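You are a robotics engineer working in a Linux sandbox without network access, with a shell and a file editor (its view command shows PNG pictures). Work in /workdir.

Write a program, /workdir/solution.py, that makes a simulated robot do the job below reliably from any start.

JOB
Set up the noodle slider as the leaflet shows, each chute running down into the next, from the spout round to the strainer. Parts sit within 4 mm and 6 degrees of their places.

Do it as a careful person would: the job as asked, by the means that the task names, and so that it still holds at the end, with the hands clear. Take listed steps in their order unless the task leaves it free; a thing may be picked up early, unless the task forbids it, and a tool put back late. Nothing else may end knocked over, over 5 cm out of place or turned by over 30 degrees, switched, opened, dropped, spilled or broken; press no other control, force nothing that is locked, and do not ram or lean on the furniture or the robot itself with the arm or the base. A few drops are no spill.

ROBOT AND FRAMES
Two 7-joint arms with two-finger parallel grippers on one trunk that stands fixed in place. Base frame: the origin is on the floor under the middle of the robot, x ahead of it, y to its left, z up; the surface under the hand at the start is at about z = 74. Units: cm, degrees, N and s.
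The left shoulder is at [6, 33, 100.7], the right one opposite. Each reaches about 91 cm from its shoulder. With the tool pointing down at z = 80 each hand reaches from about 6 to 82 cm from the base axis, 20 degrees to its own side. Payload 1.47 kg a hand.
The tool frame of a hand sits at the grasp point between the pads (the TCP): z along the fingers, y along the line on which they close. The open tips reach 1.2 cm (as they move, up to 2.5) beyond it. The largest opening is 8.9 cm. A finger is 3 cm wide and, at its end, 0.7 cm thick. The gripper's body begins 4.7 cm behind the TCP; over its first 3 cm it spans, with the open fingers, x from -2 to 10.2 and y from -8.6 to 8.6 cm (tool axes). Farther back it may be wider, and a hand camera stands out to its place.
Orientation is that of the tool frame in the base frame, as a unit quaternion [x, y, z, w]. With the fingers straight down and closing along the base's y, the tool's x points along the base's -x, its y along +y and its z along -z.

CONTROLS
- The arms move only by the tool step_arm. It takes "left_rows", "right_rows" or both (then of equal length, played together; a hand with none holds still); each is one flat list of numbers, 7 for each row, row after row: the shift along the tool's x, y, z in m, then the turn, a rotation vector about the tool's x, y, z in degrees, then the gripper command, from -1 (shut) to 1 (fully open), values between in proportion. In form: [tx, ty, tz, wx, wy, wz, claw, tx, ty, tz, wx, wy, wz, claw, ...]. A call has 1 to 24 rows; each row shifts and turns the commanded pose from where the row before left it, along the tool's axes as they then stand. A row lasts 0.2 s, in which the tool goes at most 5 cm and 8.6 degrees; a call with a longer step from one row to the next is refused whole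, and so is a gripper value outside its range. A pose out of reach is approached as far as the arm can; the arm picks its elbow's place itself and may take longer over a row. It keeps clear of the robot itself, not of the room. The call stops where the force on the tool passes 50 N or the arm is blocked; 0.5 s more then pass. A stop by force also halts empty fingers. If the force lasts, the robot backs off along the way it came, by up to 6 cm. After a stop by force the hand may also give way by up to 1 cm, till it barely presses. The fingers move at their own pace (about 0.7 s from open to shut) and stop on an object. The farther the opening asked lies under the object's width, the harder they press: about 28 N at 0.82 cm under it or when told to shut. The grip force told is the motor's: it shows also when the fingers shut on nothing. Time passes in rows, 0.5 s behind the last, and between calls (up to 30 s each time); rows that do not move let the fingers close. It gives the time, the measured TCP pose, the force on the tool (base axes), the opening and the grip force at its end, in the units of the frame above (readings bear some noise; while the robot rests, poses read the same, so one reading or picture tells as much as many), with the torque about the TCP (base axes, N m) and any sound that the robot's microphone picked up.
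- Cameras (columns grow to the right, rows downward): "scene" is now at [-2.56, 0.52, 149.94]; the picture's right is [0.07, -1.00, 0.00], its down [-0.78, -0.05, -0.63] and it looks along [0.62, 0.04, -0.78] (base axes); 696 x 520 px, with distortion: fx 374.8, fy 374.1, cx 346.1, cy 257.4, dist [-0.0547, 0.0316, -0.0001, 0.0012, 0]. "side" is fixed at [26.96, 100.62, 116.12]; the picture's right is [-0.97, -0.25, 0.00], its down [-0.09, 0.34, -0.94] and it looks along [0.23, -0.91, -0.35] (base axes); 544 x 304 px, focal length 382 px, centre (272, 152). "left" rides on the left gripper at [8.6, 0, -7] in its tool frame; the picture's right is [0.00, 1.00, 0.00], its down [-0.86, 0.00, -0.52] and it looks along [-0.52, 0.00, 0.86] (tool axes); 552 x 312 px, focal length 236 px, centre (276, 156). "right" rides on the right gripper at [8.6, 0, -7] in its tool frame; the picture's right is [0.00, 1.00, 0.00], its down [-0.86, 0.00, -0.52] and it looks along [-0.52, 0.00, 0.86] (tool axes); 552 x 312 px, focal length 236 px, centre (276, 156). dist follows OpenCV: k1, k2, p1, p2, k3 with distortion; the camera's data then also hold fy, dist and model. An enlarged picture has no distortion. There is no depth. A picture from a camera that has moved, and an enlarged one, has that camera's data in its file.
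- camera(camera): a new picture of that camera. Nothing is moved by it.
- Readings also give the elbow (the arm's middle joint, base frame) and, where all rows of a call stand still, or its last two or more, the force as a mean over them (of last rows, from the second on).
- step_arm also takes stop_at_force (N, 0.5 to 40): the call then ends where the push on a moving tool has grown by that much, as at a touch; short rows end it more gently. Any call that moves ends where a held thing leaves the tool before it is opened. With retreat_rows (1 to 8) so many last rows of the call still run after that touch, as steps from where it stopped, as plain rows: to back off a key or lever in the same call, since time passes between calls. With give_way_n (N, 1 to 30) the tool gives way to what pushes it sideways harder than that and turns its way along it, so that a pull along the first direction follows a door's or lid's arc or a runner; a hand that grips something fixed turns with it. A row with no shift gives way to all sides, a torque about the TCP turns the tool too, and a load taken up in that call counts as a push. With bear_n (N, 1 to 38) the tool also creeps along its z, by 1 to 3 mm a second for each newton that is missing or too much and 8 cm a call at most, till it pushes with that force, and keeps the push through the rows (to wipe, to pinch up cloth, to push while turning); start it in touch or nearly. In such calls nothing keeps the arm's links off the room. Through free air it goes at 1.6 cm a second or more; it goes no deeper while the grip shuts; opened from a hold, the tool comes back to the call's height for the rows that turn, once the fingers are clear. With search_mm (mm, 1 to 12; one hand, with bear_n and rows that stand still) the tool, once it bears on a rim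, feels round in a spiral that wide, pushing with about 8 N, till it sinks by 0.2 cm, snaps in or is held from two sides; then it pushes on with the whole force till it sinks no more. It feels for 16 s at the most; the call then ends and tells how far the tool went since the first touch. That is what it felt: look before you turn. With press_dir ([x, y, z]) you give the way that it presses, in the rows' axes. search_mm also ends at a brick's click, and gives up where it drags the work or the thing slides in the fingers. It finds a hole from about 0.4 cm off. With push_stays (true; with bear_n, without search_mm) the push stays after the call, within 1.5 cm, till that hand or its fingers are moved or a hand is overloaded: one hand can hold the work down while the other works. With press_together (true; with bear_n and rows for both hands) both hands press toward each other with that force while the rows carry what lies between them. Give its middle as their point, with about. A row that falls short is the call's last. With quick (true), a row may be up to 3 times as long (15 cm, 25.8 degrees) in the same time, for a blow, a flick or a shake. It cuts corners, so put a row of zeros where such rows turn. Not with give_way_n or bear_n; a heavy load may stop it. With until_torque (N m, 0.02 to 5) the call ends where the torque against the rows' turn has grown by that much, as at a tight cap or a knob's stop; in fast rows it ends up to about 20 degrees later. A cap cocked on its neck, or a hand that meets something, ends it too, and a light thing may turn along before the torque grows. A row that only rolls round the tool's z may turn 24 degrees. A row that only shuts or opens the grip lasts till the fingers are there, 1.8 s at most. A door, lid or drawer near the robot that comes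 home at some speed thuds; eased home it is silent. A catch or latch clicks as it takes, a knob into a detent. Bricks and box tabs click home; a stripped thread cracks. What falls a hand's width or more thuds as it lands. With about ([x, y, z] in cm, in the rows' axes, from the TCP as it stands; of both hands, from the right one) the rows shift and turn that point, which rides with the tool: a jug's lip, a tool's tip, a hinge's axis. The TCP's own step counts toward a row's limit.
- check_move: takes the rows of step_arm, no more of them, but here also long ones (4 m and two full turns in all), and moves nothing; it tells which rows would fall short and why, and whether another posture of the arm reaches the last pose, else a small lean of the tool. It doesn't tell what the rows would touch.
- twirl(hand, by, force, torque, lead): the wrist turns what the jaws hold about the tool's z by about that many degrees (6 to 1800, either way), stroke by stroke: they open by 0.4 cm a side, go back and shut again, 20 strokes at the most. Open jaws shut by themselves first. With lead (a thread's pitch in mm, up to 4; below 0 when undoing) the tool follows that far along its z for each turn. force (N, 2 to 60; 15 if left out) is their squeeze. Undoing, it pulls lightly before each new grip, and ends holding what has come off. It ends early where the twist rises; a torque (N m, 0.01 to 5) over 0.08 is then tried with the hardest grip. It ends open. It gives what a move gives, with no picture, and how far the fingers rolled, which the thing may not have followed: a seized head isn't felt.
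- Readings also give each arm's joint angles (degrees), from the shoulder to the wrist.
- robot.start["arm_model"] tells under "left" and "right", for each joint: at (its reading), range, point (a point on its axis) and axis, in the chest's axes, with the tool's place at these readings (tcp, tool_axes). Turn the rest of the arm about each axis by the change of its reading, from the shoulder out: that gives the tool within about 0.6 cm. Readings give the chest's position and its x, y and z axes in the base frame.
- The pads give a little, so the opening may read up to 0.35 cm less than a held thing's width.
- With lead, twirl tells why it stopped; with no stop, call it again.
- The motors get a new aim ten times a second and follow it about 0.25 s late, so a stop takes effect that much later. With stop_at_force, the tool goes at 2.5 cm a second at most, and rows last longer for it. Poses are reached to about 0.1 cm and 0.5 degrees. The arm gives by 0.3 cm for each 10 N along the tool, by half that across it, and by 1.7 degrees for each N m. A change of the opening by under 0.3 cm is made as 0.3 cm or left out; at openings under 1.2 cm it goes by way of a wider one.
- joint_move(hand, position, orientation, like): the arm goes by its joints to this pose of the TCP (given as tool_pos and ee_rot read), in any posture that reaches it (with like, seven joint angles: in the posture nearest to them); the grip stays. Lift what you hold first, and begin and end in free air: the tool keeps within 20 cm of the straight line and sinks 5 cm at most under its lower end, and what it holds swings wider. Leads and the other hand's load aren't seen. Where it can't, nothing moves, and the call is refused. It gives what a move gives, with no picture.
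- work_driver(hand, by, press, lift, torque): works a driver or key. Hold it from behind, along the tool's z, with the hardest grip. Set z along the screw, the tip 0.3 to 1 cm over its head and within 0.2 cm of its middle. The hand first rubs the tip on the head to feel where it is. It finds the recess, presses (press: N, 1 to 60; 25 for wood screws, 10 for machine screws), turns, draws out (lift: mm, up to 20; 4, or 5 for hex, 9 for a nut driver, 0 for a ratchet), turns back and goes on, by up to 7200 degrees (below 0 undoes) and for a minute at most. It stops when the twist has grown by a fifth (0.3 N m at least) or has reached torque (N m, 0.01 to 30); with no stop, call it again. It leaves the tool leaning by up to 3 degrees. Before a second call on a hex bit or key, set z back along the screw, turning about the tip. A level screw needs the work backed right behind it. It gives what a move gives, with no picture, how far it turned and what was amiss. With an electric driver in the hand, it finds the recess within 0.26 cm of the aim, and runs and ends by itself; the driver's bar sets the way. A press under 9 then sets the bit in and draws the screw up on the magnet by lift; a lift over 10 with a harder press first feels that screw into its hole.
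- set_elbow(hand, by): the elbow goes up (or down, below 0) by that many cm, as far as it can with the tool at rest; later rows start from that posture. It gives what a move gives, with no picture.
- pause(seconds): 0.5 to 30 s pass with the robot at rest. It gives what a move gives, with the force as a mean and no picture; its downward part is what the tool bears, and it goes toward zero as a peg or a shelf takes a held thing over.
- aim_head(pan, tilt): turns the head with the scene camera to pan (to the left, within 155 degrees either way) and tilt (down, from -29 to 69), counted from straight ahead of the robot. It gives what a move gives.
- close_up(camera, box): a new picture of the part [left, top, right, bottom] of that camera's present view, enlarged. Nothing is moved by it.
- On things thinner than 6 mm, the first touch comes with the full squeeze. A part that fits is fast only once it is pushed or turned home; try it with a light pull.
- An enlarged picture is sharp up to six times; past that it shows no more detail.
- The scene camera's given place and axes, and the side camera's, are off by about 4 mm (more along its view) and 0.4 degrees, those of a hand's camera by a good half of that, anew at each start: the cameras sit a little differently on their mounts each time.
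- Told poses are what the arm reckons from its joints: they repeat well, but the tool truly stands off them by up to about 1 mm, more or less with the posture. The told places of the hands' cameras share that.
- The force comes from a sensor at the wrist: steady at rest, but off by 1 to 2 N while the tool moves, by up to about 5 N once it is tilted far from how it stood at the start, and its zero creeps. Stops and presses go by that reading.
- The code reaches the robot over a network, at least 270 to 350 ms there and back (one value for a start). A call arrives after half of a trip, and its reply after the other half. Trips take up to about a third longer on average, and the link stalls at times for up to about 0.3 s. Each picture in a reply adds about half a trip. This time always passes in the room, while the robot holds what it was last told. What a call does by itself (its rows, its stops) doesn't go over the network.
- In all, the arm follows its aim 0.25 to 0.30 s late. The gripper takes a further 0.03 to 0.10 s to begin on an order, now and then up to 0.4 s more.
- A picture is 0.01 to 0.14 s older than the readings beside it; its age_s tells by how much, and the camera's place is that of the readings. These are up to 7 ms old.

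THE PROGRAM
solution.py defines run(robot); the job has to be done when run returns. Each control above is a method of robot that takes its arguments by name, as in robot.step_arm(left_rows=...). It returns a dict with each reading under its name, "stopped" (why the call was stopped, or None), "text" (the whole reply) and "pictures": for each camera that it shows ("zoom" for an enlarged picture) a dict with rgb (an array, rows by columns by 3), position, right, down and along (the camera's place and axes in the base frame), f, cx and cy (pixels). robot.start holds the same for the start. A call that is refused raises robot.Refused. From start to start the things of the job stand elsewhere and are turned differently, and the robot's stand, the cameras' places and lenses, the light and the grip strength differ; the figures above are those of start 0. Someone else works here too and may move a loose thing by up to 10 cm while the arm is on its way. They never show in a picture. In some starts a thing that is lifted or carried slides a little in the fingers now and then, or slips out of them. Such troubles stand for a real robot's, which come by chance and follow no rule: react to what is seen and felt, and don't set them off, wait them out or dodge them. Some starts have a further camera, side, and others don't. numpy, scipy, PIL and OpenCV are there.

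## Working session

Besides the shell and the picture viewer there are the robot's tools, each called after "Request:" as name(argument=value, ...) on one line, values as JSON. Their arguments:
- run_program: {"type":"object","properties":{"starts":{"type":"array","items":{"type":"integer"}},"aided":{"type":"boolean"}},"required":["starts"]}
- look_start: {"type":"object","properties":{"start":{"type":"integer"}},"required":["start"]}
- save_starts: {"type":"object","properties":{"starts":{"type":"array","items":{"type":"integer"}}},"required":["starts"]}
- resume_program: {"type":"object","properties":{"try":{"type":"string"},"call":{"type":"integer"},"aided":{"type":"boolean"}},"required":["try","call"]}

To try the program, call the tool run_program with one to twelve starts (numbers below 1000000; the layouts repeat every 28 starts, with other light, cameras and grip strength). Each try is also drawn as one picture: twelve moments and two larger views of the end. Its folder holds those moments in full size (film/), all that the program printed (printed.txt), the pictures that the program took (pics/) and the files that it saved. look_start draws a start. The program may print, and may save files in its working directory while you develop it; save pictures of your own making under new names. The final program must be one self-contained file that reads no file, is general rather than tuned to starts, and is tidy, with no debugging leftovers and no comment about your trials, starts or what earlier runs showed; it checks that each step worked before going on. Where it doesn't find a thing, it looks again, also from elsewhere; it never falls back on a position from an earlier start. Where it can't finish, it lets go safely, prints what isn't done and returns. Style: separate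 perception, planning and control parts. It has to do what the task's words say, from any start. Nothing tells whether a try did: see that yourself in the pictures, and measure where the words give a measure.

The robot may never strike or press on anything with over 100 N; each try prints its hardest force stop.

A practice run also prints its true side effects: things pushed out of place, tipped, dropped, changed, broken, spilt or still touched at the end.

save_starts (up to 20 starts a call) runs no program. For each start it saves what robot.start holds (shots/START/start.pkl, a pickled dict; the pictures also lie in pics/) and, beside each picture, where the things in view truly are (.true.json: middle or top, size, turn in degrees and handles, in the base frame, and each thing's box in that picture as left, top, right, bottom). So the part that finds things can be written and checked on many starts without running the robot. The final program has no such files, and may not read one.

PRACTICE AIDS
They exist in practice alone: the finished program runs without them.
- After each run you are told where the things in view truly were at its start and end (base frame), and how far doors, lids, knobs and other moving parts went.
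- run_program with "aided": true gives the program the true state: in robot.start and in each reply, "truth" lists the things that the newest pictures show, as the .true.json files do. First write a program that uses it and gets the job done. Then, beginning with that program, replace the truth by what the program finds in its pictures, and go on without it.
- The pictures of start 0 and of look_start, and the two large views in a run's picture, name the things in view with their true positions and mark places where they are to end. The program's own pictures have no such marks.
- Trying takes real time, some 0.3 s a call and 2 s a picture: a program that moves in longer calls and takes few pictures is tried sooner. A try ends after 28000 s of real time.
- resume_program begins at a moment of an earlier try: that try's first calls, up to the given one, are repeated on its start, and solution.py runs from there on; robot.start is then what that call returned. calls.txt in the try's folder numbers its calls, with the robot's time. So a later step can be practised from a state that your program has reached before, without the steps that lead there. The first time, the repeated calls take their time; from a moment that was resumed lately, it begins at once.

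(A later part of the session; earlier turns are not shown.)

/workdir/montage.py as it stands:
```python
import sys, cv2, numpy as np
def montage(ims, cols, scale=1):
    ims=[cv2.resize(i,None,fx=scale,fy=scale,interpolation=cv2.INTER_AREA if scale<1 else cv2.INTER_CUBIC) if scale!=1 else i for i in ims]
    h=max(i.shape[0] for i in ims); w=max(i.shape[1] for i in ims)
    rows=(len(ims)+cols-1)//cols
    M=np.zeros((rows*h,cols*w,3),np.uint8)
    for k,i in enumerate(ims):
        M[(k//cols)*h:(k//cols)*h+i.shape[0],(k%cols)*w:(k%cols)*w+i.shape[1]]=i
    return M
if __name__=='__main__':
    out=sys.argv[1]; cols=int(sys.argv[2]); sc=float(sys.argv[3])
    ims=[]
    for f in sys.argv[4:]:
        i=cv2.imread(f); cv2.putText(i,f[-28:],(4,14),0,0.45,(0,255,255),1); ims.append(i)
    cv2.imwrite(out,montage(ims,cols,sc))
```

```bash
cd /workdir && cat src/35_eyes.py
```

```text
def coverage(view, shape, pose, others):
    """The share of the shape that the view shows, and the share of that which has the shape's colours."""
    to_camera = invert(view.pose)
    corners = view.project(apply(pose, shape.corners))
    grid = np.linspace(corners.min(0), corners.max(0), 28)
    pixels = np.stack(np.meshgrid(grid[:, 0], grid[:, 1]), -1).reshape(-1, 2)
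    depths, colours = cast_rays(view.rays(pixels), [(shape, to_camera @ pose)])
    total = np.sum(colours != NOTHING)
    keep = (colours != NOTHING) & view.shows(pixels)
    pixels, depths = pixels[keep], depths[keep]
    pixels = pixels[cast_rays(view.rays(pixels), [(s, to_camera @ p) for s, p in others])[0] > depths]
    if len(pixels) < 5:
        return 0.0, 0.0
    columns, rows = np.round(pixels).astype(int).T
    likeness = view.likeness(view.rgb[rows, columns])
    own = set(shape.colours) | ({WHITE, GREY, DARK} if {WHITE, GREY} & set(shape.colours) else set())
    return len(pixels) / total, np.mean(likeness[list(own)].sum(0) / (likeness.sum(0) + 1e-3))


def fit_kind(views, kind, guess, spread, others, lookalikes=True):
    """The best of the fits that start at the guess and at the turns of it that look alike."""
    middle = shift(*kind.shape.centre)
    guesses = [guess @ middle @ turn(Z, angle) @ invert(middle) for angle in (kind.lookalikes if lookalikes else (0,))]
    return max((fit_pose(views, kind.shape, pose, spread, others) for pose in guesses), key=lambda fit: fit.support)


def credit(views, shape, fit, others):
    """How sure it is, from 0 to 1, that the fitted shape is there."""
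    shown, coloured = np.transpose([coverage(view, shape, fit.pose, others) for view in views])
    if shown.sum() < 0.25:
        return 0.0
    return fit.quality * min(np.average(coloured, weights=shown) / 0.7, 1)


def search(views, kind, level, region, others, hints=()):
    """The most credible place of a thing that stands on the level or at one of the hints: (credit, pose)."""
    attitudes = [turn(Z, yaw) for yaw in kind.headings]
    matches = [match for view in views for match in match_outline(view, kind, attitudes, level, region, others)]
    guesses = []
    for _, pose in sorted(matches, key=lambda match: -match[0]):
        centre = apply(pose, kind.shape.centre)
        if len(guesses) < 4 and all(np.linalg.norm(centre - apply(g, kind.shape.centre)) > 0.4 * kind.shape.radius for g in guesses):
            guesses.append(pose)
    best = 0.0, None
    slack = 0.5 + kind.shape.radius / 25
    for guess in [*hints, *guesses]:
        fit = fit_kind(views, kind, guess, (slack, slack, 0.1, 0.1, 0.1, 7), others)
        best = max(best, (credit(views, kind.shape, fit, others), fit.pose), key=lambda item: item[0])
        if best[0] > 0.85:
            break
    return best


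def solve_mount(cameras, fits, pose, pose_spread, mount_spread):
    """The camera's error on its mount, and the base's pose, that best explain fits from several camera poses."""
    centre = BASE.shape.centre
    arm_error = np.diag(np.repeat((0.04, 0.06), 3) ** 2)
    whiteners = [np.linalg.cholesky(np.linalg.inv(4 * fit.covariance + arm_error)).T for fit in fits]

    def unpack(unknowns):
        return (nudged(np.eye(4), unknowns[:6] * np.repeat(mount_spread, 3)),
                nudged(pose, unknowns[6:] * pose_spread, centre))

    def misses(unknowns):
        error, base = unpack(unknowns)
        found = [camera @ error @ invert(camera) @ fit.pose for camera, fit in zip(cameras, fits)]
        return np.concatenate([unknowns] + [w @ np.r_[apply(f, centre) - apply(base, centre), rotation_vector(f @ invert(base))]
                                            for w, f in zip(whiteners, found)])

    return unpack(least_squares(misses, np.zeros(12), loss="soft_l1", f_scale=2.0).x)


CAMERA_PITCH = 31.16
CAMERA_MOUNT = shift(8.6, 0, -7) @ turn(Y, -CAMERA_PITCH) @ turn(Z, 90)


class Eyes:
    """Takes pictures, and keeps what is known of each camera's mount and colours."""

    def __init__(self, link):
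        self.link = link
        self.lenses, self.errors, self.tones = {}, {}, {}
        for camera in ("scene", "left", "right"):
            picture = link.robot.start["pictures"].get(camera) or link.call("camera", camera=camera)["pictures"][camera]
            self.errors[camera], self.tones[camera] = np.eye(4), table_tone(picture["rgb"], TABLE_TONE)
            self.lenses[camera] = View(picture, camera_pose(picture), self.tones[camera])

    def view(self, camera, box=None):
        whole = box is None
        box = [0, 0, *self.lenses[camera].size] if whole else box
        picture = self.link.call("close_up", camera=camera, box=[int(value) for value in box])["pictures"]["zoom"]
        tone = table_tone(picture["rgb"], self.tones[camera])
        if whole:
            self.tones[camera], self.lenses[camera].pose = tone, camera_pose(picture)
        return View(picture, camera_pose(picture) @ self.errors[camera], tone)

    def view_of(self, camera, point, radius):
        """An enlarged view of the ball round the point."""
        lens = self.lenses[camera]
        if camera in SHOULDERS:
            lens.pose = self.link.tool_pose(camera) @ CAMERA_MOUNT
        local = apply(invert(lens.pose @ self.errors[camera]), point)
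        zoom = np.clip(lens.size[1] / 2 * local[2] / (radius * lens.focal), 1, 5)
        size = np.round(lens.size / zoom)
        corner = np.clip(np.round(lens.pixels(local) - size / 2), 0, lens.size - size)
        return self.view(camera, [*corner, *(corner + size)])

    def views_of(self, camera, kind, pose):
        return [self.view_of(camera, apply(pose, point), radius) for point, radius in kind.marks]

    def tool_in(self, camera, view):
        """The tool's pose as a hand's view tells it, which is finer than the readings."""
        return view.pose @ invert(CAMERA_MOUNT @ self.errors[camera])
```

```bash
cd /workdir && cat src/40_planning.py
```

```text
# ------------------------------------------------------------------ planning

SHOULDERS = {"left": np.array([6.0, 33.0, 100.7]), "right": np.array([6.0, -33.0, 100.7])}
UPPER_ARM, FOREARM = np.array([5.25, 29.3]), np.array([-7.75, 34.25])     # across and along each link
WRIST_OFFSET, TOOL_LENGTH = 7.6, 24.68
HOVER = 7.0
FAR = 3.0


@dataclass
class Postures:
    joints: np.ndarray
    links: np.ndarray         # the elbow, the wrist and the back of the hand
    strain: np.ndarray        # 0 where the arm is at ease, over 1 where it can't hold the pose


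def postures(side, tools):
    """The arm's postures, elbow up, for an array of tool poses."""
    tools = np.reshape(tools, (-1, 4, 4))
    along = tools[:, :3, 2]
    back = tools[:, :3, 3] - TOOL_LENGTH * along - SHOULDERS[side]
    (upper, fore), (kink1, kink2) = np.hypot(*np.transpose([UPPER_ARM, FOREARM])), np.arctan2(*np.transpose([UPPER_ARM, FOREARM]))
    forearm = unit(back * (1, 1, 0))
    for _ in range(10):
        wrist = back + WRIST_OFFSET * unit(np.sum(forearm * along, 1, keepdims=True) * along - forearm)
        span, outward = np.linalg.norm(wrist, axis=1), unit(wrist * (1, 1, 0))
        bend = np.arccos(np.clip((span ** 2 - upper ** 2 - fore ** 2) / (2 * upper * fore), -1, 1))
        lift = np.arccos(wrist[:, 2] / span) - np.arctan2(fore * np.sin(bend), upper + fore * np.cos(bend))
        pitch = (lift + bend - kink2)[:, None]
        forearm = np.sin(pitch) * outward + np.cos(pitch) * Z
    sideways = np.cross(Z, outward)
    hand = np.stack([np.cross(sideways, forearm), sideways, forearm], 1) @ (tools[:, :3, :3] * (-1, -1, 1))
    mirror = -1 if side == "left" else 1
    joints = np.degrees(np.column_stack([
        mirror * np.arctan2(wrist[:, 1], wrist[:, 0]), lift - kink1, 0 * lift, bend + kink1 - kink2,
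        mirror * np.arctan2(hand[:, 1, 2], hand[:, 0, 2]), np.arccos(np.clip(hand[:, 2, 2], -1, 1)),
        mirror * np.arctan2(hand[:, 2, 1], -hand[:, 2, 0])]))
    elbow = upper * (np.sin(lift)[:, None] * outward + np.cos(lift)[:, None] * Z)
    strain = np.max([0 * span, (span - (upper + fore - 6)) / 4.5, (joints[:, 3] - 155) / 18, (35 - joints[:, 5]) / 23,
                     (np.abs(joints[:, 4]) - 45) / 35, (np.abs(joints[:, 6]) - 105) / 45], axis=0)
    return Postures(joints, np.stack([elbow, wrist, back], 1) + SHOULDERS[side], strain)


def poses_between(side, start, goal, shares):
    """Tool poses on the straight way; the hand rolls the way round that the wrist allows."""
    yaws, swings = [], []
    for pose in (start, goal):
        axis = np.cross(-Z, pose[:3, 2])
        swings.append(unit(axis) * (180 - tilt_of(pose)))
        azimuth = heading(pose[:3, 3] - SHOULDERS[side])
        yaws.append(azimuth + wrap(heading((turn(-swings[-1]) @ pose)[:, 0]) - azimuth))
    shares = np.asarray(shares, float)[:, None]
    swing = Rotation.from_rotvec(swings[0] + shares * (swings[1] - swings[0]), degrees=True)
    roll = Rotation.from_rotvec((180 + yaws[0] + shares * (yaws[1] - yaws[0])) * Z, degrees=True)
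    poses = np.tile(np.eye(4), (len(shares), 1, 1))
    poses[:, :3, :3] = (swing * roll).as_matrix() @ DOWN[:3, :3]
    poses[:, :3, 3] = start[:3, 3] + shares * (goal[:3, 3] - start[:3, 3])
    return poses


def sweep_between(side, start, goal):
    """How far the tool goes and turns on the straight way."""
    poses = poses_between(side, start, goal, np.linspace(0, 1, 5))
    return distance_between(start, goal), 4 * max(map(angle_between, poses, poses[1:]))


class Load:
    """The hand at some opening, with the shape that it may hold and that shape's pose in the tool frame."""

    def __init__(self, opening, shape=None, pose=None):
        self.boxes = np.concatenate([finger_boxes(opening), HAND_BOXES])
        self.opening, self.shape, self.pose = opening, shape, pose


class Obstacles:
    def __init__(self, things, table):
        self.points = np.vstack([apply(t.pose, t.kind.shape.cloud) for t in things]).astype(np.float32)
        self.table = table

    def box_gap(self, frame, boxes):
        local = (self.points - frame[:3, 3].astype(np.float32)) @ frame[:3, :3].astype(np.float32)
        for axis in (2, 1, 0):
            local = local[(local[:, axis] > boxes[:, 0, axis].min() - FAR) & (local[:, axis] < boxes[:, 1, axis].max() + FAR)]
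        outside = np.maximum(np.maximum(boxes[:, 0] - local[:, None], local[:, None] - boxes[:, 1]), 0)
        lowest = frame[2, 3] + (boxes * frame[2, :3]).min(1).sum(1).min()
        return min(lowest - self.table, np.sqrt((outside ** 2).sum(2).min(initial=FAR ** 2)))

    def link_gap(self, start, end, radius):
        lowest = min(start[2], end[2]) - radius
        points = self.points[self.points[:, 2] > lowest - FAR] - start
        share = np.clip(points @ (end - start) / np.sum((end - start) ** 2), 0, 1)
        nearest = np.linalg.norm(points - share[:, None] * (end - start), axis=1).min(initial=FAR + radius)
        return min(lowest - self.table, nearest - radius)

    def gap(self, tool, links, load):
        """The clearance of arm, hand and load, up to FAR."""
        elbow, wrist, back = links
        gaps = [self.box_gap(tool, load.boxes), self.link_gap(elbow, wrist, 7.0), self.link_gap(wrist, back, 5.5),
                self.link_gap(back, apply(tool, (0, 0, -19)), 5.0)]
        if load.shape is not None:
            gaps.append(self.box_gap(tool @ load.pose, load.shape.boxes))
        return min(gaps)

    def least_gap(self, side, tools, load):
        return min(self.gap(tool, links, load) for tool, links in zip(tools, postures(side, tools).links))


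def plan_route(side, start, goal, load, obstacles):
    """The shortest of the clear ways that rise, pass at most one via point and come down; None if none is."""
    ends = [(pose, obstacles.least_gap(side, [pose], load)) for pose in (start, goal)]
    most_strain = max(1.0, postures(side, [start, goal]).strain.max() + 0.05)
    rises = (0, 3, 6, 10, 15, 21, 28)
    nodes = [shift(z=rise) @ pose for pose in (start, goal) for rise in rises]
    middle = poses_between(side, start, goal, [0.5])[0]
    for x, y, z in itertools.product((32, 42, 52, 62), (-20, -10, 0, 10, 20), (14, 22, 30, 38, 46)):
        nodes.append(make_pose((x, middle[1, 3] + y, obstacles.table + z), middle[:3, :3]))

    @cache
    def clear(a, b):
        length, angle = sweep_between(side, nodes[a], nodes[b])
        tools = poses_between(side, nodes[a], nodes[b], np.linspace(0, 1, int(length / 1.5 + angle / 6) + 2))
        posture = postures(side, tools)
        if posture.strain.max() > most_strain:
            return False
        for k in sorted(range(len(tools)), key=lambda k: (k % 4, -k)):
            needed = min(2.2, *(gap - 0.15 + 0.12 * max(distance_between(tools[k], end) - 2, 0) for end, gap in ends))
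            if obstacles.gap(tools[k], posture.links[k], load) < needed:
                return False
        return True

    count, places = len(rises), np.array(nodes)[:, :3, 3]
    lengths = np.linalg.norm(places[:, None] - places, axis=2)
    vias = [[]] + [[k] for k in range(2 * count, len(nodes)) if postures(side, nodes[k]).strain[0] < 1]
    routes = [list(dict.fromkeys([0, up, *via, count + down, count]))
              for up in range(count) for down in range(count) for via in vias]
    for route in sorted(routes, key=lambda r: lengths[r[:-1], r[1:]].sum() + 3 * len(r) + 12 * (max(r) >= 2 * count)):
        legs = list(zip(route, route[1:]))
        if all(clear(*leg) for leg in [legs[0], legs[-1]] + legs[1:-1]):
            return [nodes[k] for k in route[1:]]
    return None


@dataclass
class Transfer:
    side: str
    thing: Thing
    grasp: Grasp
    goal: np.ndarray
    cost: float


def straight_in(tool):
    """Tool poses on the way from the hover to a grasp."""
    return [tool @ shift(z=-back) for back in (0, 1.5, 3, 5, HOVER)]


def plan_transfers(thing, goals, obstacles, sides=tuple(SHOULDERS)):
    """Ways to take the thing and set it down at one of the goals, best first."""
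    grasps, rise = thing.kind.grasps, shift(z=thing.kind.entry + 2.5)
    holds, costs = np.array([g.pose for g in grasps]), np.array([g.cost for g in grasps])

    def strains(side, pose):
        tools = pose @ holds
        return np.max([postures(side, t).strain for t in (tools, tools @ shift(z=-HOVER), rise @ tools)], axis=0)

    options = []
    for side in sides:
        taking = strains(side, thing.pose)
        for number, goal in enumerate(goals):
            setting = strains(side, goal)
            swing = abs(wrap(heading(goal[:, 0]) - heading(thing.pose[:, 0]))) / 400
            options += [(costs[k] + 2 * taking[k] ** 2 + 2 * setting[k] ** 2 + swing, side, k, number)
                        for k in np.nonzero(np.maximum(taking, setting) < 1)[0]]

    rooms = {}

    def room(side, tool, width, opening):
        key = side, tuple(np.round(tool, 2).ravel()), opening
        if key not in rooms:
            rooms[key] = obstacles.least_gap(side, [tool], Load(width))
            if rooms[key] > 0.05:
                rooms[key] = min(rooms[key], obstacles.least_gap(side, straight_in(tool) + [rise @ tool], Load(opening)))
        return rooms[key]

    found = []
    for cost, side, k, number in sorted(options):
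        if len(found) > 60 or len(found) > 3 and cost > sorted(t.cost for t in found)[3]:
            break
        grasp = grasps[k]
        setting = room(side, goals[number] @ grasp.pose, grasp.width, grasp.width + 0.3)
        taking = room(side, thing.pose @ grasp.pose, grasp.width, grasp.opening) if setting > 0.05 else 0
        if taking > 0.35:
            cost += sum(2.5 * max(1 - gap / 1.8, 0) for gap in (taking, setting))
            found.append(Transfer(side, thing, grasp, goals[number], cost))
    return sorted(found, key=lambda transfer: transfer.cost)


def plan_viewpoints(side, point, distance, count, obstacles):
    """Tool poses, as different as can be, from which the empty hand's camera looks at the point."""
    azimuth = heading(point - SHOULDERS[side])
    tools = []
    for pitch, roll in itertools.product((10, -5, 25, 40), (0, 45, -45, 95, -95)):
        camera = shift(*point) @ turn(Z, azimuth + 180 + roll) @ turn(Y, CAMERA_PITCH - pitch) @ DOWN
        camera[:3, :3] = (camera @ CAMERA_MOUNT)[:3, :3]
        tool = camera @ shift(z=-distance) @ invert(CAMERA_MOUNT)
        if postures(side, tool).strain[0] < 0.7 and obstacles.least_gap(side, [tool], Load(8.8)) > 2.5:
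            tools.append(tool)
    chosen = tools[:1]
    while len(chosen) < min(count, len(tools)):
        chosen.append(max(tools, key=lambda tool: min(
            angle_between(tool, other) + 3 * distance_between(tool @ CAMERA_MOUNT, other @ CAMERA_MOUNT) for other in chosen)))
    return sorted(chosen, key=lambda tool: postures(side, tool).joints[0, 6])


def plan_glances(side, tool, load, landmarks, obstacles, bodies):
    """Two tool poses beside the given one from which the camera sees the landmarks past the load."""
    options = []
    for x, y, z in itertools.product((-6, -3, 0, 3, 6), (-7, -4.5, 0, 4.5, 7), (0, 4, 8)):
        pose = shift(z=z) @ turn(Z, heading(tool[:, 1]) - 90) @ shift(x, y)
        pose = shift(*pose[:3, 3]) @ tool
        to_camera = invert(pose @ CAMERA_MOUNT)
        seen = apply(to_camera, landmarks)
        rays = seen / seen[:, 2:]
        screens = [(load.shape, pose @ load.pose), (finger_shape(load.opening), pose), *bodies]
        depths = cast_rays(rays, [(shape, to_camera @ place) for shape, place in screens])[0]
        share = np.mean((depths > seen[:, 2] - 0.3) & (np.abs(rays[:, :2]) < (1.05, 0.58)).all(1) & (seen[:, 2] > 0))
        options.append((share - 0.012 * np.linalg.norm(seen.mean(0)), pose))
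    usable = (option for option in sorted(options, key=lambda option: -option[0])
              if postures(side, option[1]).strain[0] < 1 and obstacles.least_gap(side, [option[1]], load) > 1.7)
    chosen = []
    for _, pose in usable:
        if all(np.linalg.norm((pose - other)[:2, 3]) > 7 for other in chosen):
            chosen.append(pose)
        if len(chosen) == 2:
            break
    return chosen
```

```bash
cd /workdir && cat src/50_control.py src/60_job.py
```

```text
# ------------------------------------------------------------------- control

FULL_OPENING = 8.88


class Trouble(Exception):
    """A step did not go as planned."""


class Link:
    """The robot's controls and its newest readings."""

    def __init__(self, robot):
        self.robot, self.readings = robot, dict(robot.start)

    def call(self, control, **arguments):
        try:
            reply = getattr(self.robot, control)(**arguments)
        except self.robot.Refused as refusal:
            raise Trouble(f"{control} was refused: {refusal}") from refusal
        self.readings.update(reply)
        return reply

    def tool_pose(self, side):
        return make_pose(self.readings[f"{side}_tool_pos"], Rotation.from_quat(self.readings[f"{side}_ee_rot"]).as_matrix())


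class Arm:
    def __init__(self, link, side):
        self.link, self.side = link, side
        self.opening = FULL_OPENING       # as last asked for
        self.thing = None                 # what it holds,
        self.grasp = None                 # by which grasp,
        self.hold = None                  # and its pose in the tool frame

    @property
    def pose(self):
        return self.link.tool_pose(self.side)

    @property
    def width(self):
        return self.link.readings[f"{self.side}_grip_width"]

    @property
    def force(self):
        return np.array(self.link.readings[f"{self.side}_contact_force"], float)

    @property
    def load(self):
        if self.thing is None:
            return Load(max(self.opening, self.width))
        return Load(self.grasp.width, self.thing.kind.shape, self.hold)

    def play(self, poses, **options):
        """Leads the tool through the poses, one to a row; tells why it stopped, or None."""
        claw = 2 * self.opening / FULL_OPENING - 1
        for chunk in np.array_split(np.array(poses), -(-len(poses) // 24)):
            steps = [invert(a) @ b for a, b in zip([self.pose, *chunk], chunk)]
            rows = [float(value) for step in steps for value in (*step[:3, 3] / 100, *rotation_vector(step), claw)]
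            stopped = self.link.call("step_arm", **{f"{self.side}_rows": rows}, **options)["stopped"]
            if self.thing is not None and self.width < self.grasp.width - 0.7:
                name, self.thing = self.thing.name, None
                raise Trouble(f"the {name} slipped out of the fingers")
            if stopped:
                return stopped
            if distance_between(self.pose, chunk[-1]) > 1.2 or angle_between(self.pose, chunk[-1]) > 3:
                return "it fell short"
        return None

    def move(self, *waypoints, pace=3.6):
        """Goes through free air, easing in and out of each waypoint; pace is the longest row."""
        poses = []
        for start, goal in zip((self.pose, *waypoints), waypoints):
            length, angle = sweep_between(self.side, start, goal)
            count = int(np.pi / 2 * max(length / pace, angle / 6.0)) + 1
            poses += list(poses_between(self.side, start, goal, (1 - np.cos(np.linspace(0, np.pi, count + 1)[1:])) / 2))
        stopped = self.play(poses)
        if stopped:
            raise Trouble(f"the {self.side} arm stopped: {stopped}")

    def slide(self, offset, pace, **options):
        """Shifts the tool without turning it, then rests so that the force reads true."""
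        count = int(np.linalg.norm(offset) / pace) + 1
        shares = [*np.linspace(0, 1, count + 1)[1:], 1, 1]
        return self.play([shift(*share * np.asarray(offset)) @ self.pose for share in shares], **options)

    def lower_onto(self, point, target):
        """Lowers a point of the tool frame onto the target. The arm rounds steps under a millimetre,
        so each correction goes together with a step up or down."""
        for rise in (0.3, 0) * 3:
            self.slide(target + rise * Z - apply(self.pose, point), pace=0.4)
            if rise == 0 and np.linalg.norm((target - apply(self.pose, point))[:2]) < 0.035:
                return

    def feel(self, goal, force, pace):
        """Goes straight towards the goal; tells whether a touch ended the move."""
        count = int(max(distance_between(self.pose, goal) / pace, angle_between(self.pose, goal) / 2)) + 1
        poses = poses_between(self.side, self.pose, goal, np.linspace(0, 1, count + 1)[1:])
        return self.play(poses, stop_at_force=force) is not None

    def set_opening(self, opening):
        self.opening = min(opening, FULL_OPENING)
        self.play([self.pose] * 2)

    def jump(self, goal):
        """Goes by the joints, into the posture that the planner counts on."""
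        self.link.call("joint_move", hand=self.side, position=goal[:3, 3].tolist(),
                       orientation=Rotation.from_matrix(goal[:3, :3]).as_quat().tolist(),
                       like=postures(self.side, goal).joints[0].tolist())


# ------------------------------------------------------------------- the job

TABLE = 74.0
PARKING = {side: shift(30, y, 112) @ turn(Z, 180) @ DOWN for side, y in (("left", 53), ("right", -53))}
CREDIBLE = 0.5
POKES = [[0 * X], [0 * X, *circle(0.09, 0, 6)], [*circle(0.19, 0, 10)]]


class Job:
    def __init__(self, robot):
        self.link = Link(robot)
        self.eyes = Eyes(self.link)
        self.arms = {side: Arm(self.link, side) for side in SHOULDERS}
        self.steps = leaflet_steps()
        self.table = TABLE
        self.base, self.holder = Thing("base", BASE), Thing("pillar holder", HOLDER)
        self.things = [self.base, Thing("carton", CARTON), Thing("leaflet", LEAFLET), self.holder]
        for step in sorted(self.steps, key=lambda step: (step.kind is not CHUTE, -step.kind.shape.radius)):
            self.things.append(Thing("chute" if step.kind is CHUTE else step.name, step.kind))

    def known(self, *but):
        held = [arm.thing for arm in self.arms.values()]
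        return [thing for thing in self.things if thing.pose is not None and thing not in (*but, *held)]

    def bodies(self, *but):
        """What may hide things from a camera: the known things, the fingers and what they hold."""
        return [thing.body for thing in self.known(*but)] + self.held_bodies(*but)

    def held_bodies(self, *but):
        bodies = []
        for arm in self.arms.values():
            bodies.append((finger_shape(round(arm.width, 1)), arm.pose))
            if arm.thing is not None and arm.thing not in but:
                bodies.append((arm.thing.kind.shape, arm.pose @ arm.hold))
        return bodies

    def obstacles(self, *but):
        return Obstacles(self.known(*but), self.table)

    def travel(self, arm, goal):
        for other in self.arms.values():
            if other is not arm and goal is not PARKING[arm.side]:
                self.park(other)
        route = plan_route(arm.side, arm.pose, goal, arm.load, self.obstacles())
        if route is None:
            raise Trouble(f"the {arm.side} hand has no clear way")
        arm.move(*route)

    def park(self, arm):
        if distance_between(arm.pose, PARKING[arm.side]) > 2:
            self.travel(arm, PARKING[arm.side])

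    # Finding things

    def on_table(self, point):
        if self.base.pose is None:
            return 25 < point[0] < 80 and abs(point[1]) < 40
        offset = point - self.base.centre
        return -27 < offset[0] < 47 and abs(offset[1]) < 75

    def scene_views(self):
        views = [self.eyes.view("scene")]
        middle = np.array([50, 0, self.table + 3]) if self.base.pose is None else self.base.centre
        return views + [self.eyes.view_of("scene", middle + (3, y, 0), 25) for y in (-32, 5, 38)]

    def update(self, views):
        """Checks where the known things are in these views, and searches them for the others."""
        for thing in self.known():
            if thing.step is None:
                others = self.bodies(thing)
                fit = fit_kind(views, thing.kind, thing.pose, (0.5, 0.5, 0.1, 0.1, 0.1, 2), others, lookalikes=False)
                thing.pose = self.stood(fit.pose) if credit(views, thing.kind.shape, fit, others) > CREDIBLE else None
        self.look_for(self.things[:4], views)
        for step in self.steps:
            spare = [thing for thing in self.things if thing.kind is step.kind and thing.pose is None]
            if spare and self.base.pose is not None and not any(thing.step is step for thing in self.things):
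                others = self.bodies()
                fit = fit_pose(views, step.kind.shape, self.base.pose @ step.place, (0.3, 0.3, 0.3, 0.5, 0.5, 1), others)
                if credit(views, step.kind.shape, fit, others) > CREDIBLE:
                    spare[0].pose, spare[0].step = self.base.pose @ step.place, step
        self.look_for(self.things[4:], views)

    def look_for(self, things, views):
        for thing in things:
            if thing.pose is None:
                hints = []
                if self.holder.pose is not None and thing.kind in (*PILLARS, RISER):
                    hints = [self.holder.pose @ shift(x, 0, 2 - PEG_LENGTH) for x in np.linspace(-10.8, 10.8, 5)]
                    hints = [h for h in hints if all(distance_between(h, t.pose) > 1.5 for t in self.known(self.holder))]
                sure, pose = search(views[:1] if thing.kind.shape.radius > 17 else views[1:], thing.kind, self.table,
                                    self.on_table, self.bodies(), hints)
                thing.pose = self.stood(pose) if sure > CREDIBLE - 0.2 * (thing is self.holder) else None

    def stood(self, pose):
        return make_pose(pose[:3, 3]) @ turn(Z, heading(pose[:, 0]))

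    def calibrate(self):
        """Finds the errors of the cameras' mounts, and the table's height, from views of the base."""
        poses = []
        for side, arm in self.arms.items():
            cameras, fits = [], []
            for tool in plan_viewpoints(side, self.base.centre, 31, 4, self.obstacles()):
                self.travel(arm, tool)
                view = self.eyes.view(side)
                fit = fit_pose([view], BASE.shape, self.base.pose, (0.7, 0.7, 0.5, 0.6, 0.6, 1), self.bodies(self.base))
                if fit.quality > 0.6:
                    cameras.append(view.pose)
                    fits.append(fit)
            if len(fits) < 2:
                raise Trouble("the base doesn't show well")
            error, pose = solve_mount(cameras, fits, self.stood(self.base.pose), (1, 1, 0.15, 0.03, 0.03, 2), (0.3, 0.3))
            self.eyes.errors[side] = self.eyes.errors[side] @ error
            poses.append(pose)
            self.park(arm)
        self.base.pose = self.stood(np.mean(poses, axis=0))
        self.table = self.base.pose[2, 3]
        for thing in self.things:
            if thing.step:
                thing.pose = self.base.pose @ thing.step.place
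        self.eyes.view("scene")
        view = self.eyes.view_of("scene", self.base.centre, 15)
        fit = fit_pose([view], BASE.shape, self.base.pose, (0.8, 0.8, 0.8, 0.6, 0.6, 1), self.bodies(self.base))
        if fit.quality > 0.6:
            error, _ = solve_mount([view.pose], [fit], self.base.pose, np.full(6, 0.01), (0.5, 0.45))
            self.eyes.errors["scene"] = self.eyes.errors["scene"] @ error

    def prepare(self):
        for arm in self.arms.values():
            arm.slide(max(107 - arm.pose[2, 3], 0) * Z, pace=3)
            arm.jump(PARKING[arm.side])
        self.link.call("aim_head", pan=3.0, tilt=52.0)
        self.update(self.scene_views())
        self.calibrate()
        self.update(self.scene_views())

    # Moving parts

    def carrier_of(self, step):
        return next((thing for thing in self.things if step.carrier and thing.step is step.carrier), self.base)

    def place_of(self, step):
        """Where the part has to go: onto its carrier as that stands, turned as the leaflet shows."""
        meant, seat = self.base.pose @ step.place, self.carrier_of(step).pose @ step.seat
        return make_pose(seat[:3, 3], (meant if angle_between(meant, seat) < 1.5 else seat)[:3, :3])

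    def transfers(self, thing, step, sides=tuple(SHOULDERS)):
        goals = [self.base.pose @ step.place @ symmetry for symmetry in step.kind.symmetries()]
        return plan_transfers(thing, goals, self.obstacles(thing), sides)

    def choose(self, step):
        """The loose part for this step; of like parts, the one that leaves the best choice for the other steps."""
        parts = [thing for thing in self.known() if thing.kind is step.kind and thing.step is None]
        if len(parts) < 2:
            return parts[0]
        steps = [s for s in self.steps[self.steps.index(step):] if s.kind is step.kind]
        costs = {(part, s): min([t.cost for t in self.transfers(part, s)], default=50) for part in parts for s in steps}
        return min(itertools.permutations(parts), key=lambda order: sum(costs[pair] for pair in zip(order, steps)))[0]

    def measure(self, arm, thing, spread, lookalikes=False):
        """Fits the thing to close views from the hand; None where it isn't about where it was."""
        views, others = self.eyes.views_of(arm.side, thing.kind, thing.pose), self.bodies(thing)
        fit = fit_kind(views, thing.kind, thing.pose, spread, others, lookalikes)
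        return fit.pose if credit(views, thing.kind.shape, fit, others) > 0.35 else None

    def approach(self, thing, step):
        """Brings a hand over the part, looks at it from there, and gives the transfer that suits it."""
        sides, looked_from = tuple(SHOULDERS), None
        for _ in range(5):
            transfers = self.transfers(thing, step, sides)
            if not transfers:
                raise Trouble(f"no grasp takes the {thing.name} to its place")
            if looked_from is not None:
                transfers.sort(key=lambda t: t.cost + angle_between(thing.pose @ t.grasp.pose, looked_from) / 60)
            transfer, arm = transfers[0], self.arms[transfers[0].side]
            hover = thing.pose @ transfer.grasp.pose @ shift(z=-HOVER)
            arm.opening = transfer.grasp.opening
            if looked_from is not None and distance_between(hover, looked_from) < 2 and angle_between(hover, looked_from) < 12:
                arm.move(hover)
                return transfer
            self.travel(arm, hover)
            pose = self.measure(arm, thing, (0.35, 0.35, 0.08, 0.3, 0.3, 10), lookalikes=looked_from is None)
            if pose is None:
                raise Trouble(f"the {thing.name} isn't where it was")
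            thing.pose, looked_from, sides = pose, arm.pose, (arm.side,)
        raise Trouble(f"the {thing.name} doesn't stay in its place")

    def take(self, transfer):
        arm, thing, grasp = self.arms[transfer.side], transfer.thing, transfer.grasp
        if arm.feel(thing.pose @ grasp.pose, force=6, pace=0.5):
            raise Trouble(f"the fingers met something over the {thing.name}")
        pose = self.measure(arm, thing, (0.2, 0.2, 0.1, 0.3, 0.3, 2))
        if pose is None:
            raise Trouble(f"the {thing.name} isn't between the fingers")
        thing.pose = pose
        if distance_between(arm.pose, pose @ grasp.pose) > 0.08:
            arm.move(pose @ grasp.pose)
        arm.set_opening(0)
        if abs(arm.width - grasp.width) > 0.5:
            raise Trouble(f"the fingers didn't shut on the {thing.name}")
        arm.thing, arm.grasp, arm.hold = thing, grasp, invert(arm.pose) @ pose
        arm.move(shift(z=thing.kind.entry + 2.5) @ arm.pose, pace=0.8)

    def measure_hold(self, arm):
        kind, others = arm.thing.kind, self.bodies(arm.thing)
        views = self.eyes.views_of(arm.side, kind, arm.pose @ arm.hold)
        tool = self.eyes.tool_in(arm.side, views[0])
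        spread = np.array([0.15, 0.08, 0.15, 1, 1.5, 1.5])
        near, far = (fit_pose(views, kind.shape, tool @ arm.hold, slack * spread, others, axes=tool @ shift(z=1.5))
                     for slack in (1, 3))
        fit = far if far.support > 1.1 * near.support else near
        if credit(views, kind.shape, fit, others) < 0.3:
            raise Trouble(f"the {arm.thing.name} doesn't show well in the fingers")
        arm.hold = invert(tool) @ fit.pose

    def measure_seat(self, arm, step, goal):
        """Looks past the held part at its seat, from both sides, with the hand turned as it will set it in."""
        carrier = self.carrier_of(step)
        seat = apply(self.place_of(step), (0, 0, step.kind.entry / 2))
        corners = apply(carrier.pose, carrier.kind.shape.corners)
        landmarks = corners[np.linalg.norm(corners - seat, axis=1) < 3.8]
        above = shift(z=step.kind.entry + 2.5) @ goal @ invert(arm.hold)
        nearby = [thing.body for thing in self.known() if np.linalg.norm(thing.centre - seat) < 22]
        glances = plan_glances(arm.side, above, arm.load, landmarks, self.obstacles(), nearby)
        views = []
        for tool in sorted(glances, key=lambda tool: distance_between(tool, arm.pose)):
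            self.travel(arm, tool)
            views.append(self.eyes.view_of(arm.side, seat, 4.5))
            views[-1].screens = self.held_bodies()
        spread = (0.2, 0.2, 0.15, 0.1, 0.1, 0.3 if carrier is self.base else 2)
        fit = fit_pose(views, carrier.kind.shape, carrier.pose, spread, [t.body for t in self.known(carrier)], axes=shift(*seat))
        if fit.quality < 0.4:
            raise Trouble(f"the seat for the {step.name} isn't where it was")
        carrier.pose = fit.pose

    def set_in(self, arm, step, goal):
        kind = step.kind
        self.measure_seat(arm, step, goal)
        goal = kind.nearest(self.place_of(step), goal)
        self.measure_hold(arm)
        self.travel(arm, shift(z=kind.entry + 2.0) @ goal @ invert(arm.hold))
        arm.move(shift(z=kind.entry + 1.0) @ goal @ invert(arm.hold), pace=0.8)
        for offsets in POKES:
            self.measure_hold(arm)
            if angle_between(arm.pose @ arm.hold, goal) > 0.7:
                arm.move(shift(z=kind.entry + 1.0) @ goal @ invert(arm.hold), pace=0.8)
            for offset in offsets:
                if self.poke(arm, goal[:3, 3] + offset, kind.entry):
                    return
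            arm.slide(0.7 * Z, pace=0.4)
        raise Trouble(f"the {step.name} doesn't go in")

    def poke(self, arm, target, entry):
        """Tries whether the held part's foot goes in at the target, and pushes it home if so."""
        foot = arm.hold[:3, 3]
        arm.lower_onto(foot, target + (entry + 0.25) * Z)
        unloaded = arm.force
        for level, most in ((entry - 0.35, 6.0), (-0.2, 25.0)):
            arm.slide((target[2] + level - apply(arm.pose, foot)[2]) * Z, pace=0.15, stop_at_force=most + 8)
            height = apply(arm.pose, foot)[2] - target[2]
            if height < 0.25:
                return True
            if arm.force[2] - unloaded[2] > most or height > level + 0.3:
                break
        arm.slide((entry + 0.7 - height) * Z, pace=0.4)
        return False

    def let_go(self, arm):
        thing, width = arm.thing, arm.width
        thing.pose, arm.thing = arm.pose @ arm.hold, None
        obstacles = self.obstacles(thing)
        for extra in (1.6, 1.0, 0.6, 0.4):
            if obstacles.least_gap(arm.side, straight_in(arm.pose), Load(width + extra)) > 0.3:
                break
        arm.set_opening(width + extra)
        arm.move(arm.pose @ shift(z=-2.5), arm.pose @ shift(z=-HOVER), pace=1.2)

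    def miss_of(self, thing):
        """How far a mounted part is from its place, in cm and degrees."""
        place = thing.kind.nearest(self.base.pose @ thing.step.place, thing.pose)
        angle = tilt_of(thing.pose) if thing.kind.turns > 4 else angle_between(place, thing.pose)
        return np.linalg.norm(apply(place, thing.kind.shape.centre) - thing.centre), angle

    def mount(self, step):
        thing = self.choose(step)
        transfer = self.approach(thing, step)
        arm = self.arms[transfer.side]
        self.take(transfer)
        self.set_in(arm, step, transfer.goal)
        self.let_go(arm)
        pose = self.measure(arm, thing, (0.2, 0.2, 0.3, 1, 1, 3))
        if pose is None:
            raise Trouble(f"the {step.name} isn't in its place")
        thing.pose, thing.step = thing.kind.nearest(pose, self.base.pose @ step.place), step


def run(robot):
    job = Job(robot)
    job.prepare()
    for step in job.steps:
        if not any(thing.step is step for thing in job.things):
            job.mount(step)
    for arm in job.arms.values():
        job.park(arm)
```

```bash
cd /workdir && ls && cat build.sh ed.py && echo ---- && cat debug_tail.py && echo ---- && cat dbg_a.py && echo ---- && cat exp3.py && ls runs 2>/dev/null | tail -30
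```

```text
build.sh
dbg_a.py
debug_tail.py
detail.txt
dev.py
dev_fit.py
dev_models.py
ed.py
errs.py
exp1.py
exp2.py
exp3.py
lib0.py
lib1.py
montage.py
pics
pokes.py
rect.py
runs
shapefit.py
shots
show.py
solution.py
src
start0
t1.py
t2.py
t3.py
t4.py
t5.py
t6.py
t7.py
t8.py
t9.py
tmp
#!/bin/bash
cd /workdir; cat src/*.py > solution.py; for f in "$@"; do cat $f >> solution.py; done; python -c "import solution" && wc -l solution.py
def sub(f,a,b):
    import glob
    f=glob.glob(f'/workdir/src/{f}*')[0] if f[0].isdigit() else f
    s=open(f).read(); assert s.count(a)==1,(f,a,s.count(a)); open(f,'w').write(s.replace(a,b))
def between(f,a,b,new):
    import glob
    f=glob.glob(f'/workdir/src/{f}*')[0] if f[0].isdigit() else f
    s=open(f).read(); assert s.count(a)==1,(f,a,s.count(a)); i=s.index(a); j=s.index(b,i+1) if b else len(s); open(f,'w').write(s[:i]+new+s[j:])
----


# ---- debug hooks (practice only)
import pickle as _pk, time as _tm, traceback as _tb
np.set_printoptions(precision=2, suppress=True, linewidth=200)
_LOG = []
def _wrap(cls, name, after):
    old = getattr(cls, name)
    def new(self, *a, **k):
        r = old(self, *a, **k); after(self, r, *a, **k); return r
    setattr(cls, name, new)
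_N = [0]
def _saw(self, view, camera, box=None):
    _N[0] += 1; view.number = _N[0]
    cv2.imwrite(f"v{_N[0]:03d}.png", np.ascontiguousarray(view.rgb[:, :, ::-1]).astype(np.uint8))
    _LOG.append(("view", _N[0], camera, view.focal, view.middle, view.pose, view.tone, self.errors[camera].copy()))
_wrap(Eyes, "view", _saw)
_run = run
def run(robot):
    t = _tm.time()
    try:
        _run(robot)
    except Exception:
        print(_tb.format_exc()[-350:]); _tb.print_exc(file=open("trace.txt", "w"))
    _pk.dump(_LOG, open("log.pkl", "wb"))
    print("real", round(_tm.time() - t), "cpu", round(_tm.process_time()))
----
_SHAPES = {"base": BASE, "holder": HOLDER, "leaflet": LEAFLET, "carton": CARTON, "riser": RISER, "cup": CUP, "strainer": STRAINER, "pump": PUMP, "chute": CHUTE, "spout": SPOUT, **{f"p{k}": p for k, p in enumerate(PILLARS)}}
def _name(shape):
    for n, k in _SHAPES.items():
        if k.shape is shape: return n
    return round(float(np.abs(shape.corners[:, 1]).min() * 2), 1)
_fit_pose = fit_pose
_last = [None]
def fit_pose(views, shape, guess, spread, others=(), axes=None):
    fit = _fit_pose(views, shape, guess, spread, others, axes)
    fit.record = dict(views=[v.number for v in views], shape=_name(shape), guess=guess, spread=spread, others=[(_name(s), p) for s, p in others],
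                      screens=[[(_name(s), p) for s, p in v.screens] for v in views], axes=axes, pose=fit.pose, quality=fit.quality, support=fit.support, stage=_stage[-1])
    _LOG.append(("fit", fit.record)); _last[0] = fit
    return fit
_credit = credit
_cr = [0]
def credit(views, shape, fit, others):
    _cr[0] = _credit(views, shape, fit, others); _last[0] = fit; fit.record["credit"] = _cr[0]
    return _cr[0]
_stage = [""]
_out = open("detail.txt", "w")
def _say(*a):
    print(*a, file=_out, flush=True)
def _staged(name):
    old = getattr(Job, name)
    def new(self, *a, **k):
        _stage.append(name)
        try: return old(self, *a, **k)
        except Trouble as t:
            _say("   !!", name, t); raise
        finally: _stage.pop()
    setattr(Job, name, new)
def _delta(a, b): return "d%s r%s" % (b[:3, 3] - a[:3, 3], rotation_vector(b @ invert(a)).round(1))
def _fitline(tag):
    f = _last[0]; r = f.record
    _say("  ", tag, "v", r["views"], "q %.2f s %.2f c %.2f" % (f.quality, f.support, r.get("credit", -1)), _delta(r["guess"], f.pose))
_calls = [0]
def _called(self, reply, control, **k):
    _calls[0] += 1
    if reply.get("stopped"): _say("   stop at call", _calls[0], reply["stopped"])
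    if "truth" in reply: _LOG.append(("truth", _calls[0], reply["truth"]))
_wrap(Link, "call", _called)
def _upd(self, r, views):
    _say([(t.name[:9], None if t.pose is None else (*np.round(t.centre, 1).tolist(), round(heading(t.pose[:, 0])))) for t in self.things])
_wrap(Job, "update", _upd)
def _cal(self, r):
    _say(*[(c, e[:3, 3], rotation_vector(e)) for c, e in self.eyes.errors.items()], self.base.pose[:3, 3], heading(self.base.pose[:, 0]))
_wrap(Job, "calibrate", _cal)
_wrap(Job, "choose", lambda self, r, step: _say("==", step.name, "call", _calls[0], "t", self.link.readings["clock"]))
_wrap(Job, "measure", lambda self, r, *a, **k: _fitline("measure"))
_wrap(Job, "measure_hold", lambda self, r, *a, **k: _fitline("hold"))
_wrap(Job, "measure_seat", lambda self, r, *a, **k: _fitline("seat"))
_wrap(Job, "approach", lambda self, t, *a: _say("   plan", t.side, "cost %.1f lean %.0f" % (t.cost, 180 - tilt_of(t.grasp.pose)), _posture(self.arms[t.side])))
def _posture(arm):
    p = postures(arm.side, arm.pose)
    return "J %s model J7 %.0f elbow off %.0f" % (np.round(arm.link.readings[arm.side + "_joint angles"]).astype(int), p.joints[0, 6], np.linalg.norm(p.links[0, 0] - arm.link.readings[arm.side + "_elbow"]))
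_wrap(Job, "let_go", lambda self, r, arm: _say("   left at", _posture(arm)))
_wrap(Arm, "set_opening", lambda self, r, o: _say("   opening %.2f ->" % o, self.width, "F", self.link.readings[self.side + "_contact_force"]))
_wrap(Arm, "lower_onto", lambda self, r, point, goal: _say("   lowered", apply(self.pose, point) - goal, "call", _calls[0], self.link.readings[self.side + "_moment"]))
_wrap(Arm, "feel", lambda self, r, goal, **k: _say("   feel", r, _delta(goal, self.pose), "F", self.link.readings[self.side + "_contact_force"], "M", self.link.readings[self.side + "_moment"]))
_wrap(Job, "mount", lambda self, r, step: _say("   MISS %.2f cm %.1f deg" % self.miss_of(next(t for t in self.things if t.step is step))))
for _n in ("update", "calibrate", "measure", "measure_hold", "measure_seat", "mount"): _staged(_n)
----

_wrap(Job, "poke", lambda self, r, arm, target, entry: _say("   poke", r, apply(arm.pose, arm.hold[:3, 3]) - target, arm.force))
def _run(robot):
    job = Job(robot)
    job.prepare()
    for step in job.steps:
        for attempt in range(3):
            if any(thing.step is step for thing in job.things): break
            try:
                job.mount(step)
            except (Trouble, IndexError) as t:
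                print("TROUBLE", step.name, _calls[0], repr(t)[:80])
                for arm in job.arms.values():
                    if arm.thing is not None: return
                    if distance_between(arm.pose, PARKING[arm.side]) > 2:
                        arm.set_opening(min(max(arm.width, arm.opening)+1.5,8.8)); arm.move(arm.pose @ shift(z=-7)); job.park(arm)
                job.update(job.scene_views())
        else: return
    for arm in job.arms.values():
        job.park(arm)
    print("ALL")
002_start0
003_start0
004_start0
005_start0
006_start0
007_start0
008_start0
009_start0
009_start2
010_start0
011_start0
012_start11
013_start0
014_start0
015_start0
016_start0
017_start0
018_start0
019_start0
020_start0
021_start2
021_start3
021_start4
021_start5
021_start6
021_start7
```

```bash
cd /workdir && cat show.py pokes.py errs.py t5.py dev.py
```

```text
from dev import *
import sys
d=sys.argv[1]; V=run_views(d); F=run_fits(d); ims=[]
for a in sys.argv[3:]:
    n=int(a); rs=[r for r in F if n in r['views'] and r['stage']!='update']
    if not rs: ims.append(overlay(V[n],[],text=a)); continue
    r=max(rs,key=lambda r:r['support']); vs,S,o=unpack(r,V)
    ims.append(overlay(V[n],[(S,r['pose'])],o,text='%d %s %s q%.2f c%.2f'%(n,r['stage'],r['shape'],r['quality'],r.get('credit',-1))))
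cv2.imwrite('tmp/m1.png',montage(ims,int(sys.argv[2])))
import sys,re,glob
for d in sorted(glob.glob('runs/%s_start*'%sys.argv[1]),key=lambda d:int(d.split('start')[1])):
    out=[];n=0
    for l in open(d+'/detail.txt'):
        if l.startswith('=='): name=l[3:].split(' call')[0].replace('chute on the ','c-').replace(' pillar',''); n=0
        if 'poke' in l:
            n+=1
            if 'True' in l and n>1: out.append('%s:%d'%(name,n))
    print(d.split('_')[1],*out)
from dev import *
import sys
NAMES={'base':'slider base','holder':'pillar holder','riser':'riser pipe','cup':'dipping cup','strainer':'noodle strainer','pump':'water pump','chute':'noodle chute','spout':'water spout','p0':'shortest pillar','p1':'short pillar','p2':'tall pillar','p3':'tallest pillar'}
def events(d):
    tr=None; out=[]
    for e in load(d+'/log.pkl'):
        if e[0]=='truth': tr=e[2] if isinstance(e[2],list) else e[2]['things']
        if e[0]=='fit' and e[1]['stage'] in('measure','measure_hold','measure_seat'):
            r=e[1]; S=SH[r['shape']].shape; c=apply(r['pose'],S.centre)
            ts=[t for t in tr if t['name']==NAMES[r['shape']]]
            if not ts: continue
            t=min(ts,key=lambda t:np.linalg.norm(c-t['centre']))
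            out.append((r,c-t['centre'],wrap(heading(r['pose'][:,0])-t['yaw'],90),t))
    return out
if __name__=='__main__':
  for d in sorted(glob.glob('runs/%s_start*'%sys.argv[1])):
    print(d); ev=events(d); seat=None
    for k,(r,e,y,t) in enumerate(ev):
        if r['stage']=='measure_seat': seat=(r,e,y); n=0
        if r['stage']=='measure_hold' and 'credit' in r:
            n+=1
            if n==2 and (len(sys.argv)<3 or r['shape'] in sys.argv[2:]):
                cam=run_views(d[5:])[r['views'][0]]; 
                print('  %-8s %s seat %s %.1f hold %s %.1f aim %s look %s'%(r['shape'],cam.camera[0],seat[1],seat[2],e,y if r['shape'] not in('cup','strainer') else 0,(seat[1]-e)[:2],cam.pose[:3,2].round(1)))
from dev import *
import sys
for st in map(int,sys.argv[1:]):
    things=true_things(st); base=[t for t in things if t.kind is BASE][0]
    cur={s:shift(30,y,112)@turn(Z,180)@DOWN for s,y in(('left',52),('right',-52))}
    print('start',st,[k for k in KINDS if not any(t.name==k for t in things)])
    for step in leaflet_steps():
        t0=time.time(); opts=[]
        cands=[t for t in things if t.kind is step.kind and t.step is None]
        if not cands: continue
        for t in cands:
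            ob=Obstacles([o for o in things if o is not t],74)
            opts+=plan_transfers(t,[base.pose@step.place@s for s in step.kind.symmetries()],ob)
        t1=time.time()
        if not opts: print('  ',step.name,'NO PLAN'); t.pose=base.pose@step.place; t.step=step; continue
        p=min(opts,key=lambda o:o.cost); t=p.thing; g=p.grasp
        pick=t.pose@g.pose; put=p.goal@g.pose; up=shift(z=t.kind.entry+2.5)
        r1=plan_route(p.side,cur[p.side],pick@shift(z=-HOVER),Load(g.opening),Obstacles(things,74))
        ob=Obstacles([o for o in things if o is not t],74)
        r2=plan_route(p.side,up@pick,up@put,Load(g.width,t.kind.shape,invert(g.pose)),ob)
        P=postures(p.side,[pick,put])
        print('   %-12s %s cost %.1f lean %2.0f strain %s J7 %s gaps %.1f %.1f routes %s %s t %.1f %.1f'%(step.name[-12:],p.side[0],p.cost,180-tilt_of(pick),P.strain,P.joints[:,6].round(),ob.least_gap(p.side,straight_in(pick),Load(g.opening)),ob.least_gap(p.side,straight_in(put),Load(g.width+.4)),r1 and len(r1),r2 and len(r2),t1-t0,time.time()-t1))
        t.pose=p.goal; t.step=step; cur[p.side]=put@shift(z=-HOVER)
import glob,json,pickle,time,os
for _f in sorted(glob.glob('/workdir/src/*.py')):
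    if os.path.basename(_f)<os.environ.get('UPTO','99'): exec(compile(open(_f).read(),_f,'exec'))
from montage import montage
np.set_printoptions(precision=2,suppress=True,linewidth=200)
def load(f): return pickle.load(open(f,'rb'))
def undist(p):
    if 'dist' not in p: return p
    K=np.array([[p['f'],0,p['cx']-.5],[0,p['fy'],p['cy']-.5],[0,0,1]]); K2=K.copy(); K2[1,1]=p['f']
    return {**p,'rgb':cv2.undistort(p['rgb'],K,np.array(p['dist']),None,K2)}
def mkview(p,corr=np.eye(4)):
    if isinstance(p,str): p=load(p)
    p=undist(p); return View(p,camera_pose(p)@corr,table_tone(p['rgb'],TABLE_TONE))
def overlay(v,bodies,others=(),scale=1.0,text=''):
    im=cv2.resize(np.ascontiguousarray(v.rgb[:,:,::-1].clip(0,255).astype(np.uint8)),None,fx=scale,fy=scale,interpolation=cv2.INTER_CUBIC)
    for S,T in bodies:
        pts=visible_edges(v,S,T,others)[0]
        for u in v.project(apply(T,pts)): cv2.circle(im,tuple(np.round(((u+.5)*scale-.5)*8).astype(int).tolist()),4,(255,0,255),-1,cv2.LINE_AA,3)
    cv2.putText(im,text,(4,14),0,.45,(0,255,255),1)
    return im
def truth(st):
    d={}
    for f in glob.glob(f'/workdir/shots/{st}/pics/*.true.json'):
        for t in json.load(open(f))['things']: d[(t['name'],tuple(t['centre']))]=t
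    return list(d.values())
def tpose(t,S):
    return shift(t['centre'][0],t['centre'][1],t['foot_top_z'][0])@turn(Z,t['yaw'])@shift(-S.centre[0],-S.centre[1])
KINDS={'shortest pillar':PILLARS[0],'short pillar':PILLARS[1],'tall pillar':PILLARS[2],'tallest pillar':PILLARS[3],'noodle chute':CHUTE,'water pump':PUMP,'noodle strainer':STRAINER,'dipping cup':CUP,'riser pipe':RISER,'water spout':SPOUT,'slider base':BASE,'pillar holder':HOLDER,'slider leaflet':LEAFLET}
def true_things(st): return [Thing(t['name'],KINDS[t['name']],tpose(t,KINDS[t['name']].shape)) for t in truth(st)]
def run_views(d):
    out={}
    for e in load(f'runs/{d}/log.pkl'):
        if e[0]=='view':
            _,n,cam,f,mid,pose,tone,err=e
            v=View({'rgb':cv2.imread(f'runs/{d}/v{n:03d}.png')[:,:,::-1],'f':f,'cx':mid[0]+.5,'cy':mid[1]+.5},pose,tone); v.camera=cam; v.error=err; out[n]=v
    return out
SH={"base": BASE, "holder": HOLDER, "leaflet": LEAFLET, "carton": CARTON, "riser": RISER, "cup": CUP, "strainer": STRAINER, "pump": PUMP, "chute": CHUTE, "spout": SPOUT, **{f"p{k}": p for k, p in enumerate(PILLARS)}}
def shp(n): return SH[n].shape if isinstance(n,str) else finger_shape(n)
def run_fits(d): return [e[1] for e in load(f'runs/{d}/log.pkl') if e[0]=='fit']
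def unpack(r,V):
    vs=[V[n] for n in r['views']]
    for v,s in zip(vs,r['screens']): v.screens=[(shp(n),p) for n,p in s]
    return vs,shp(r['shape']),[(shp(n),p) for n,p in r['others']]
```

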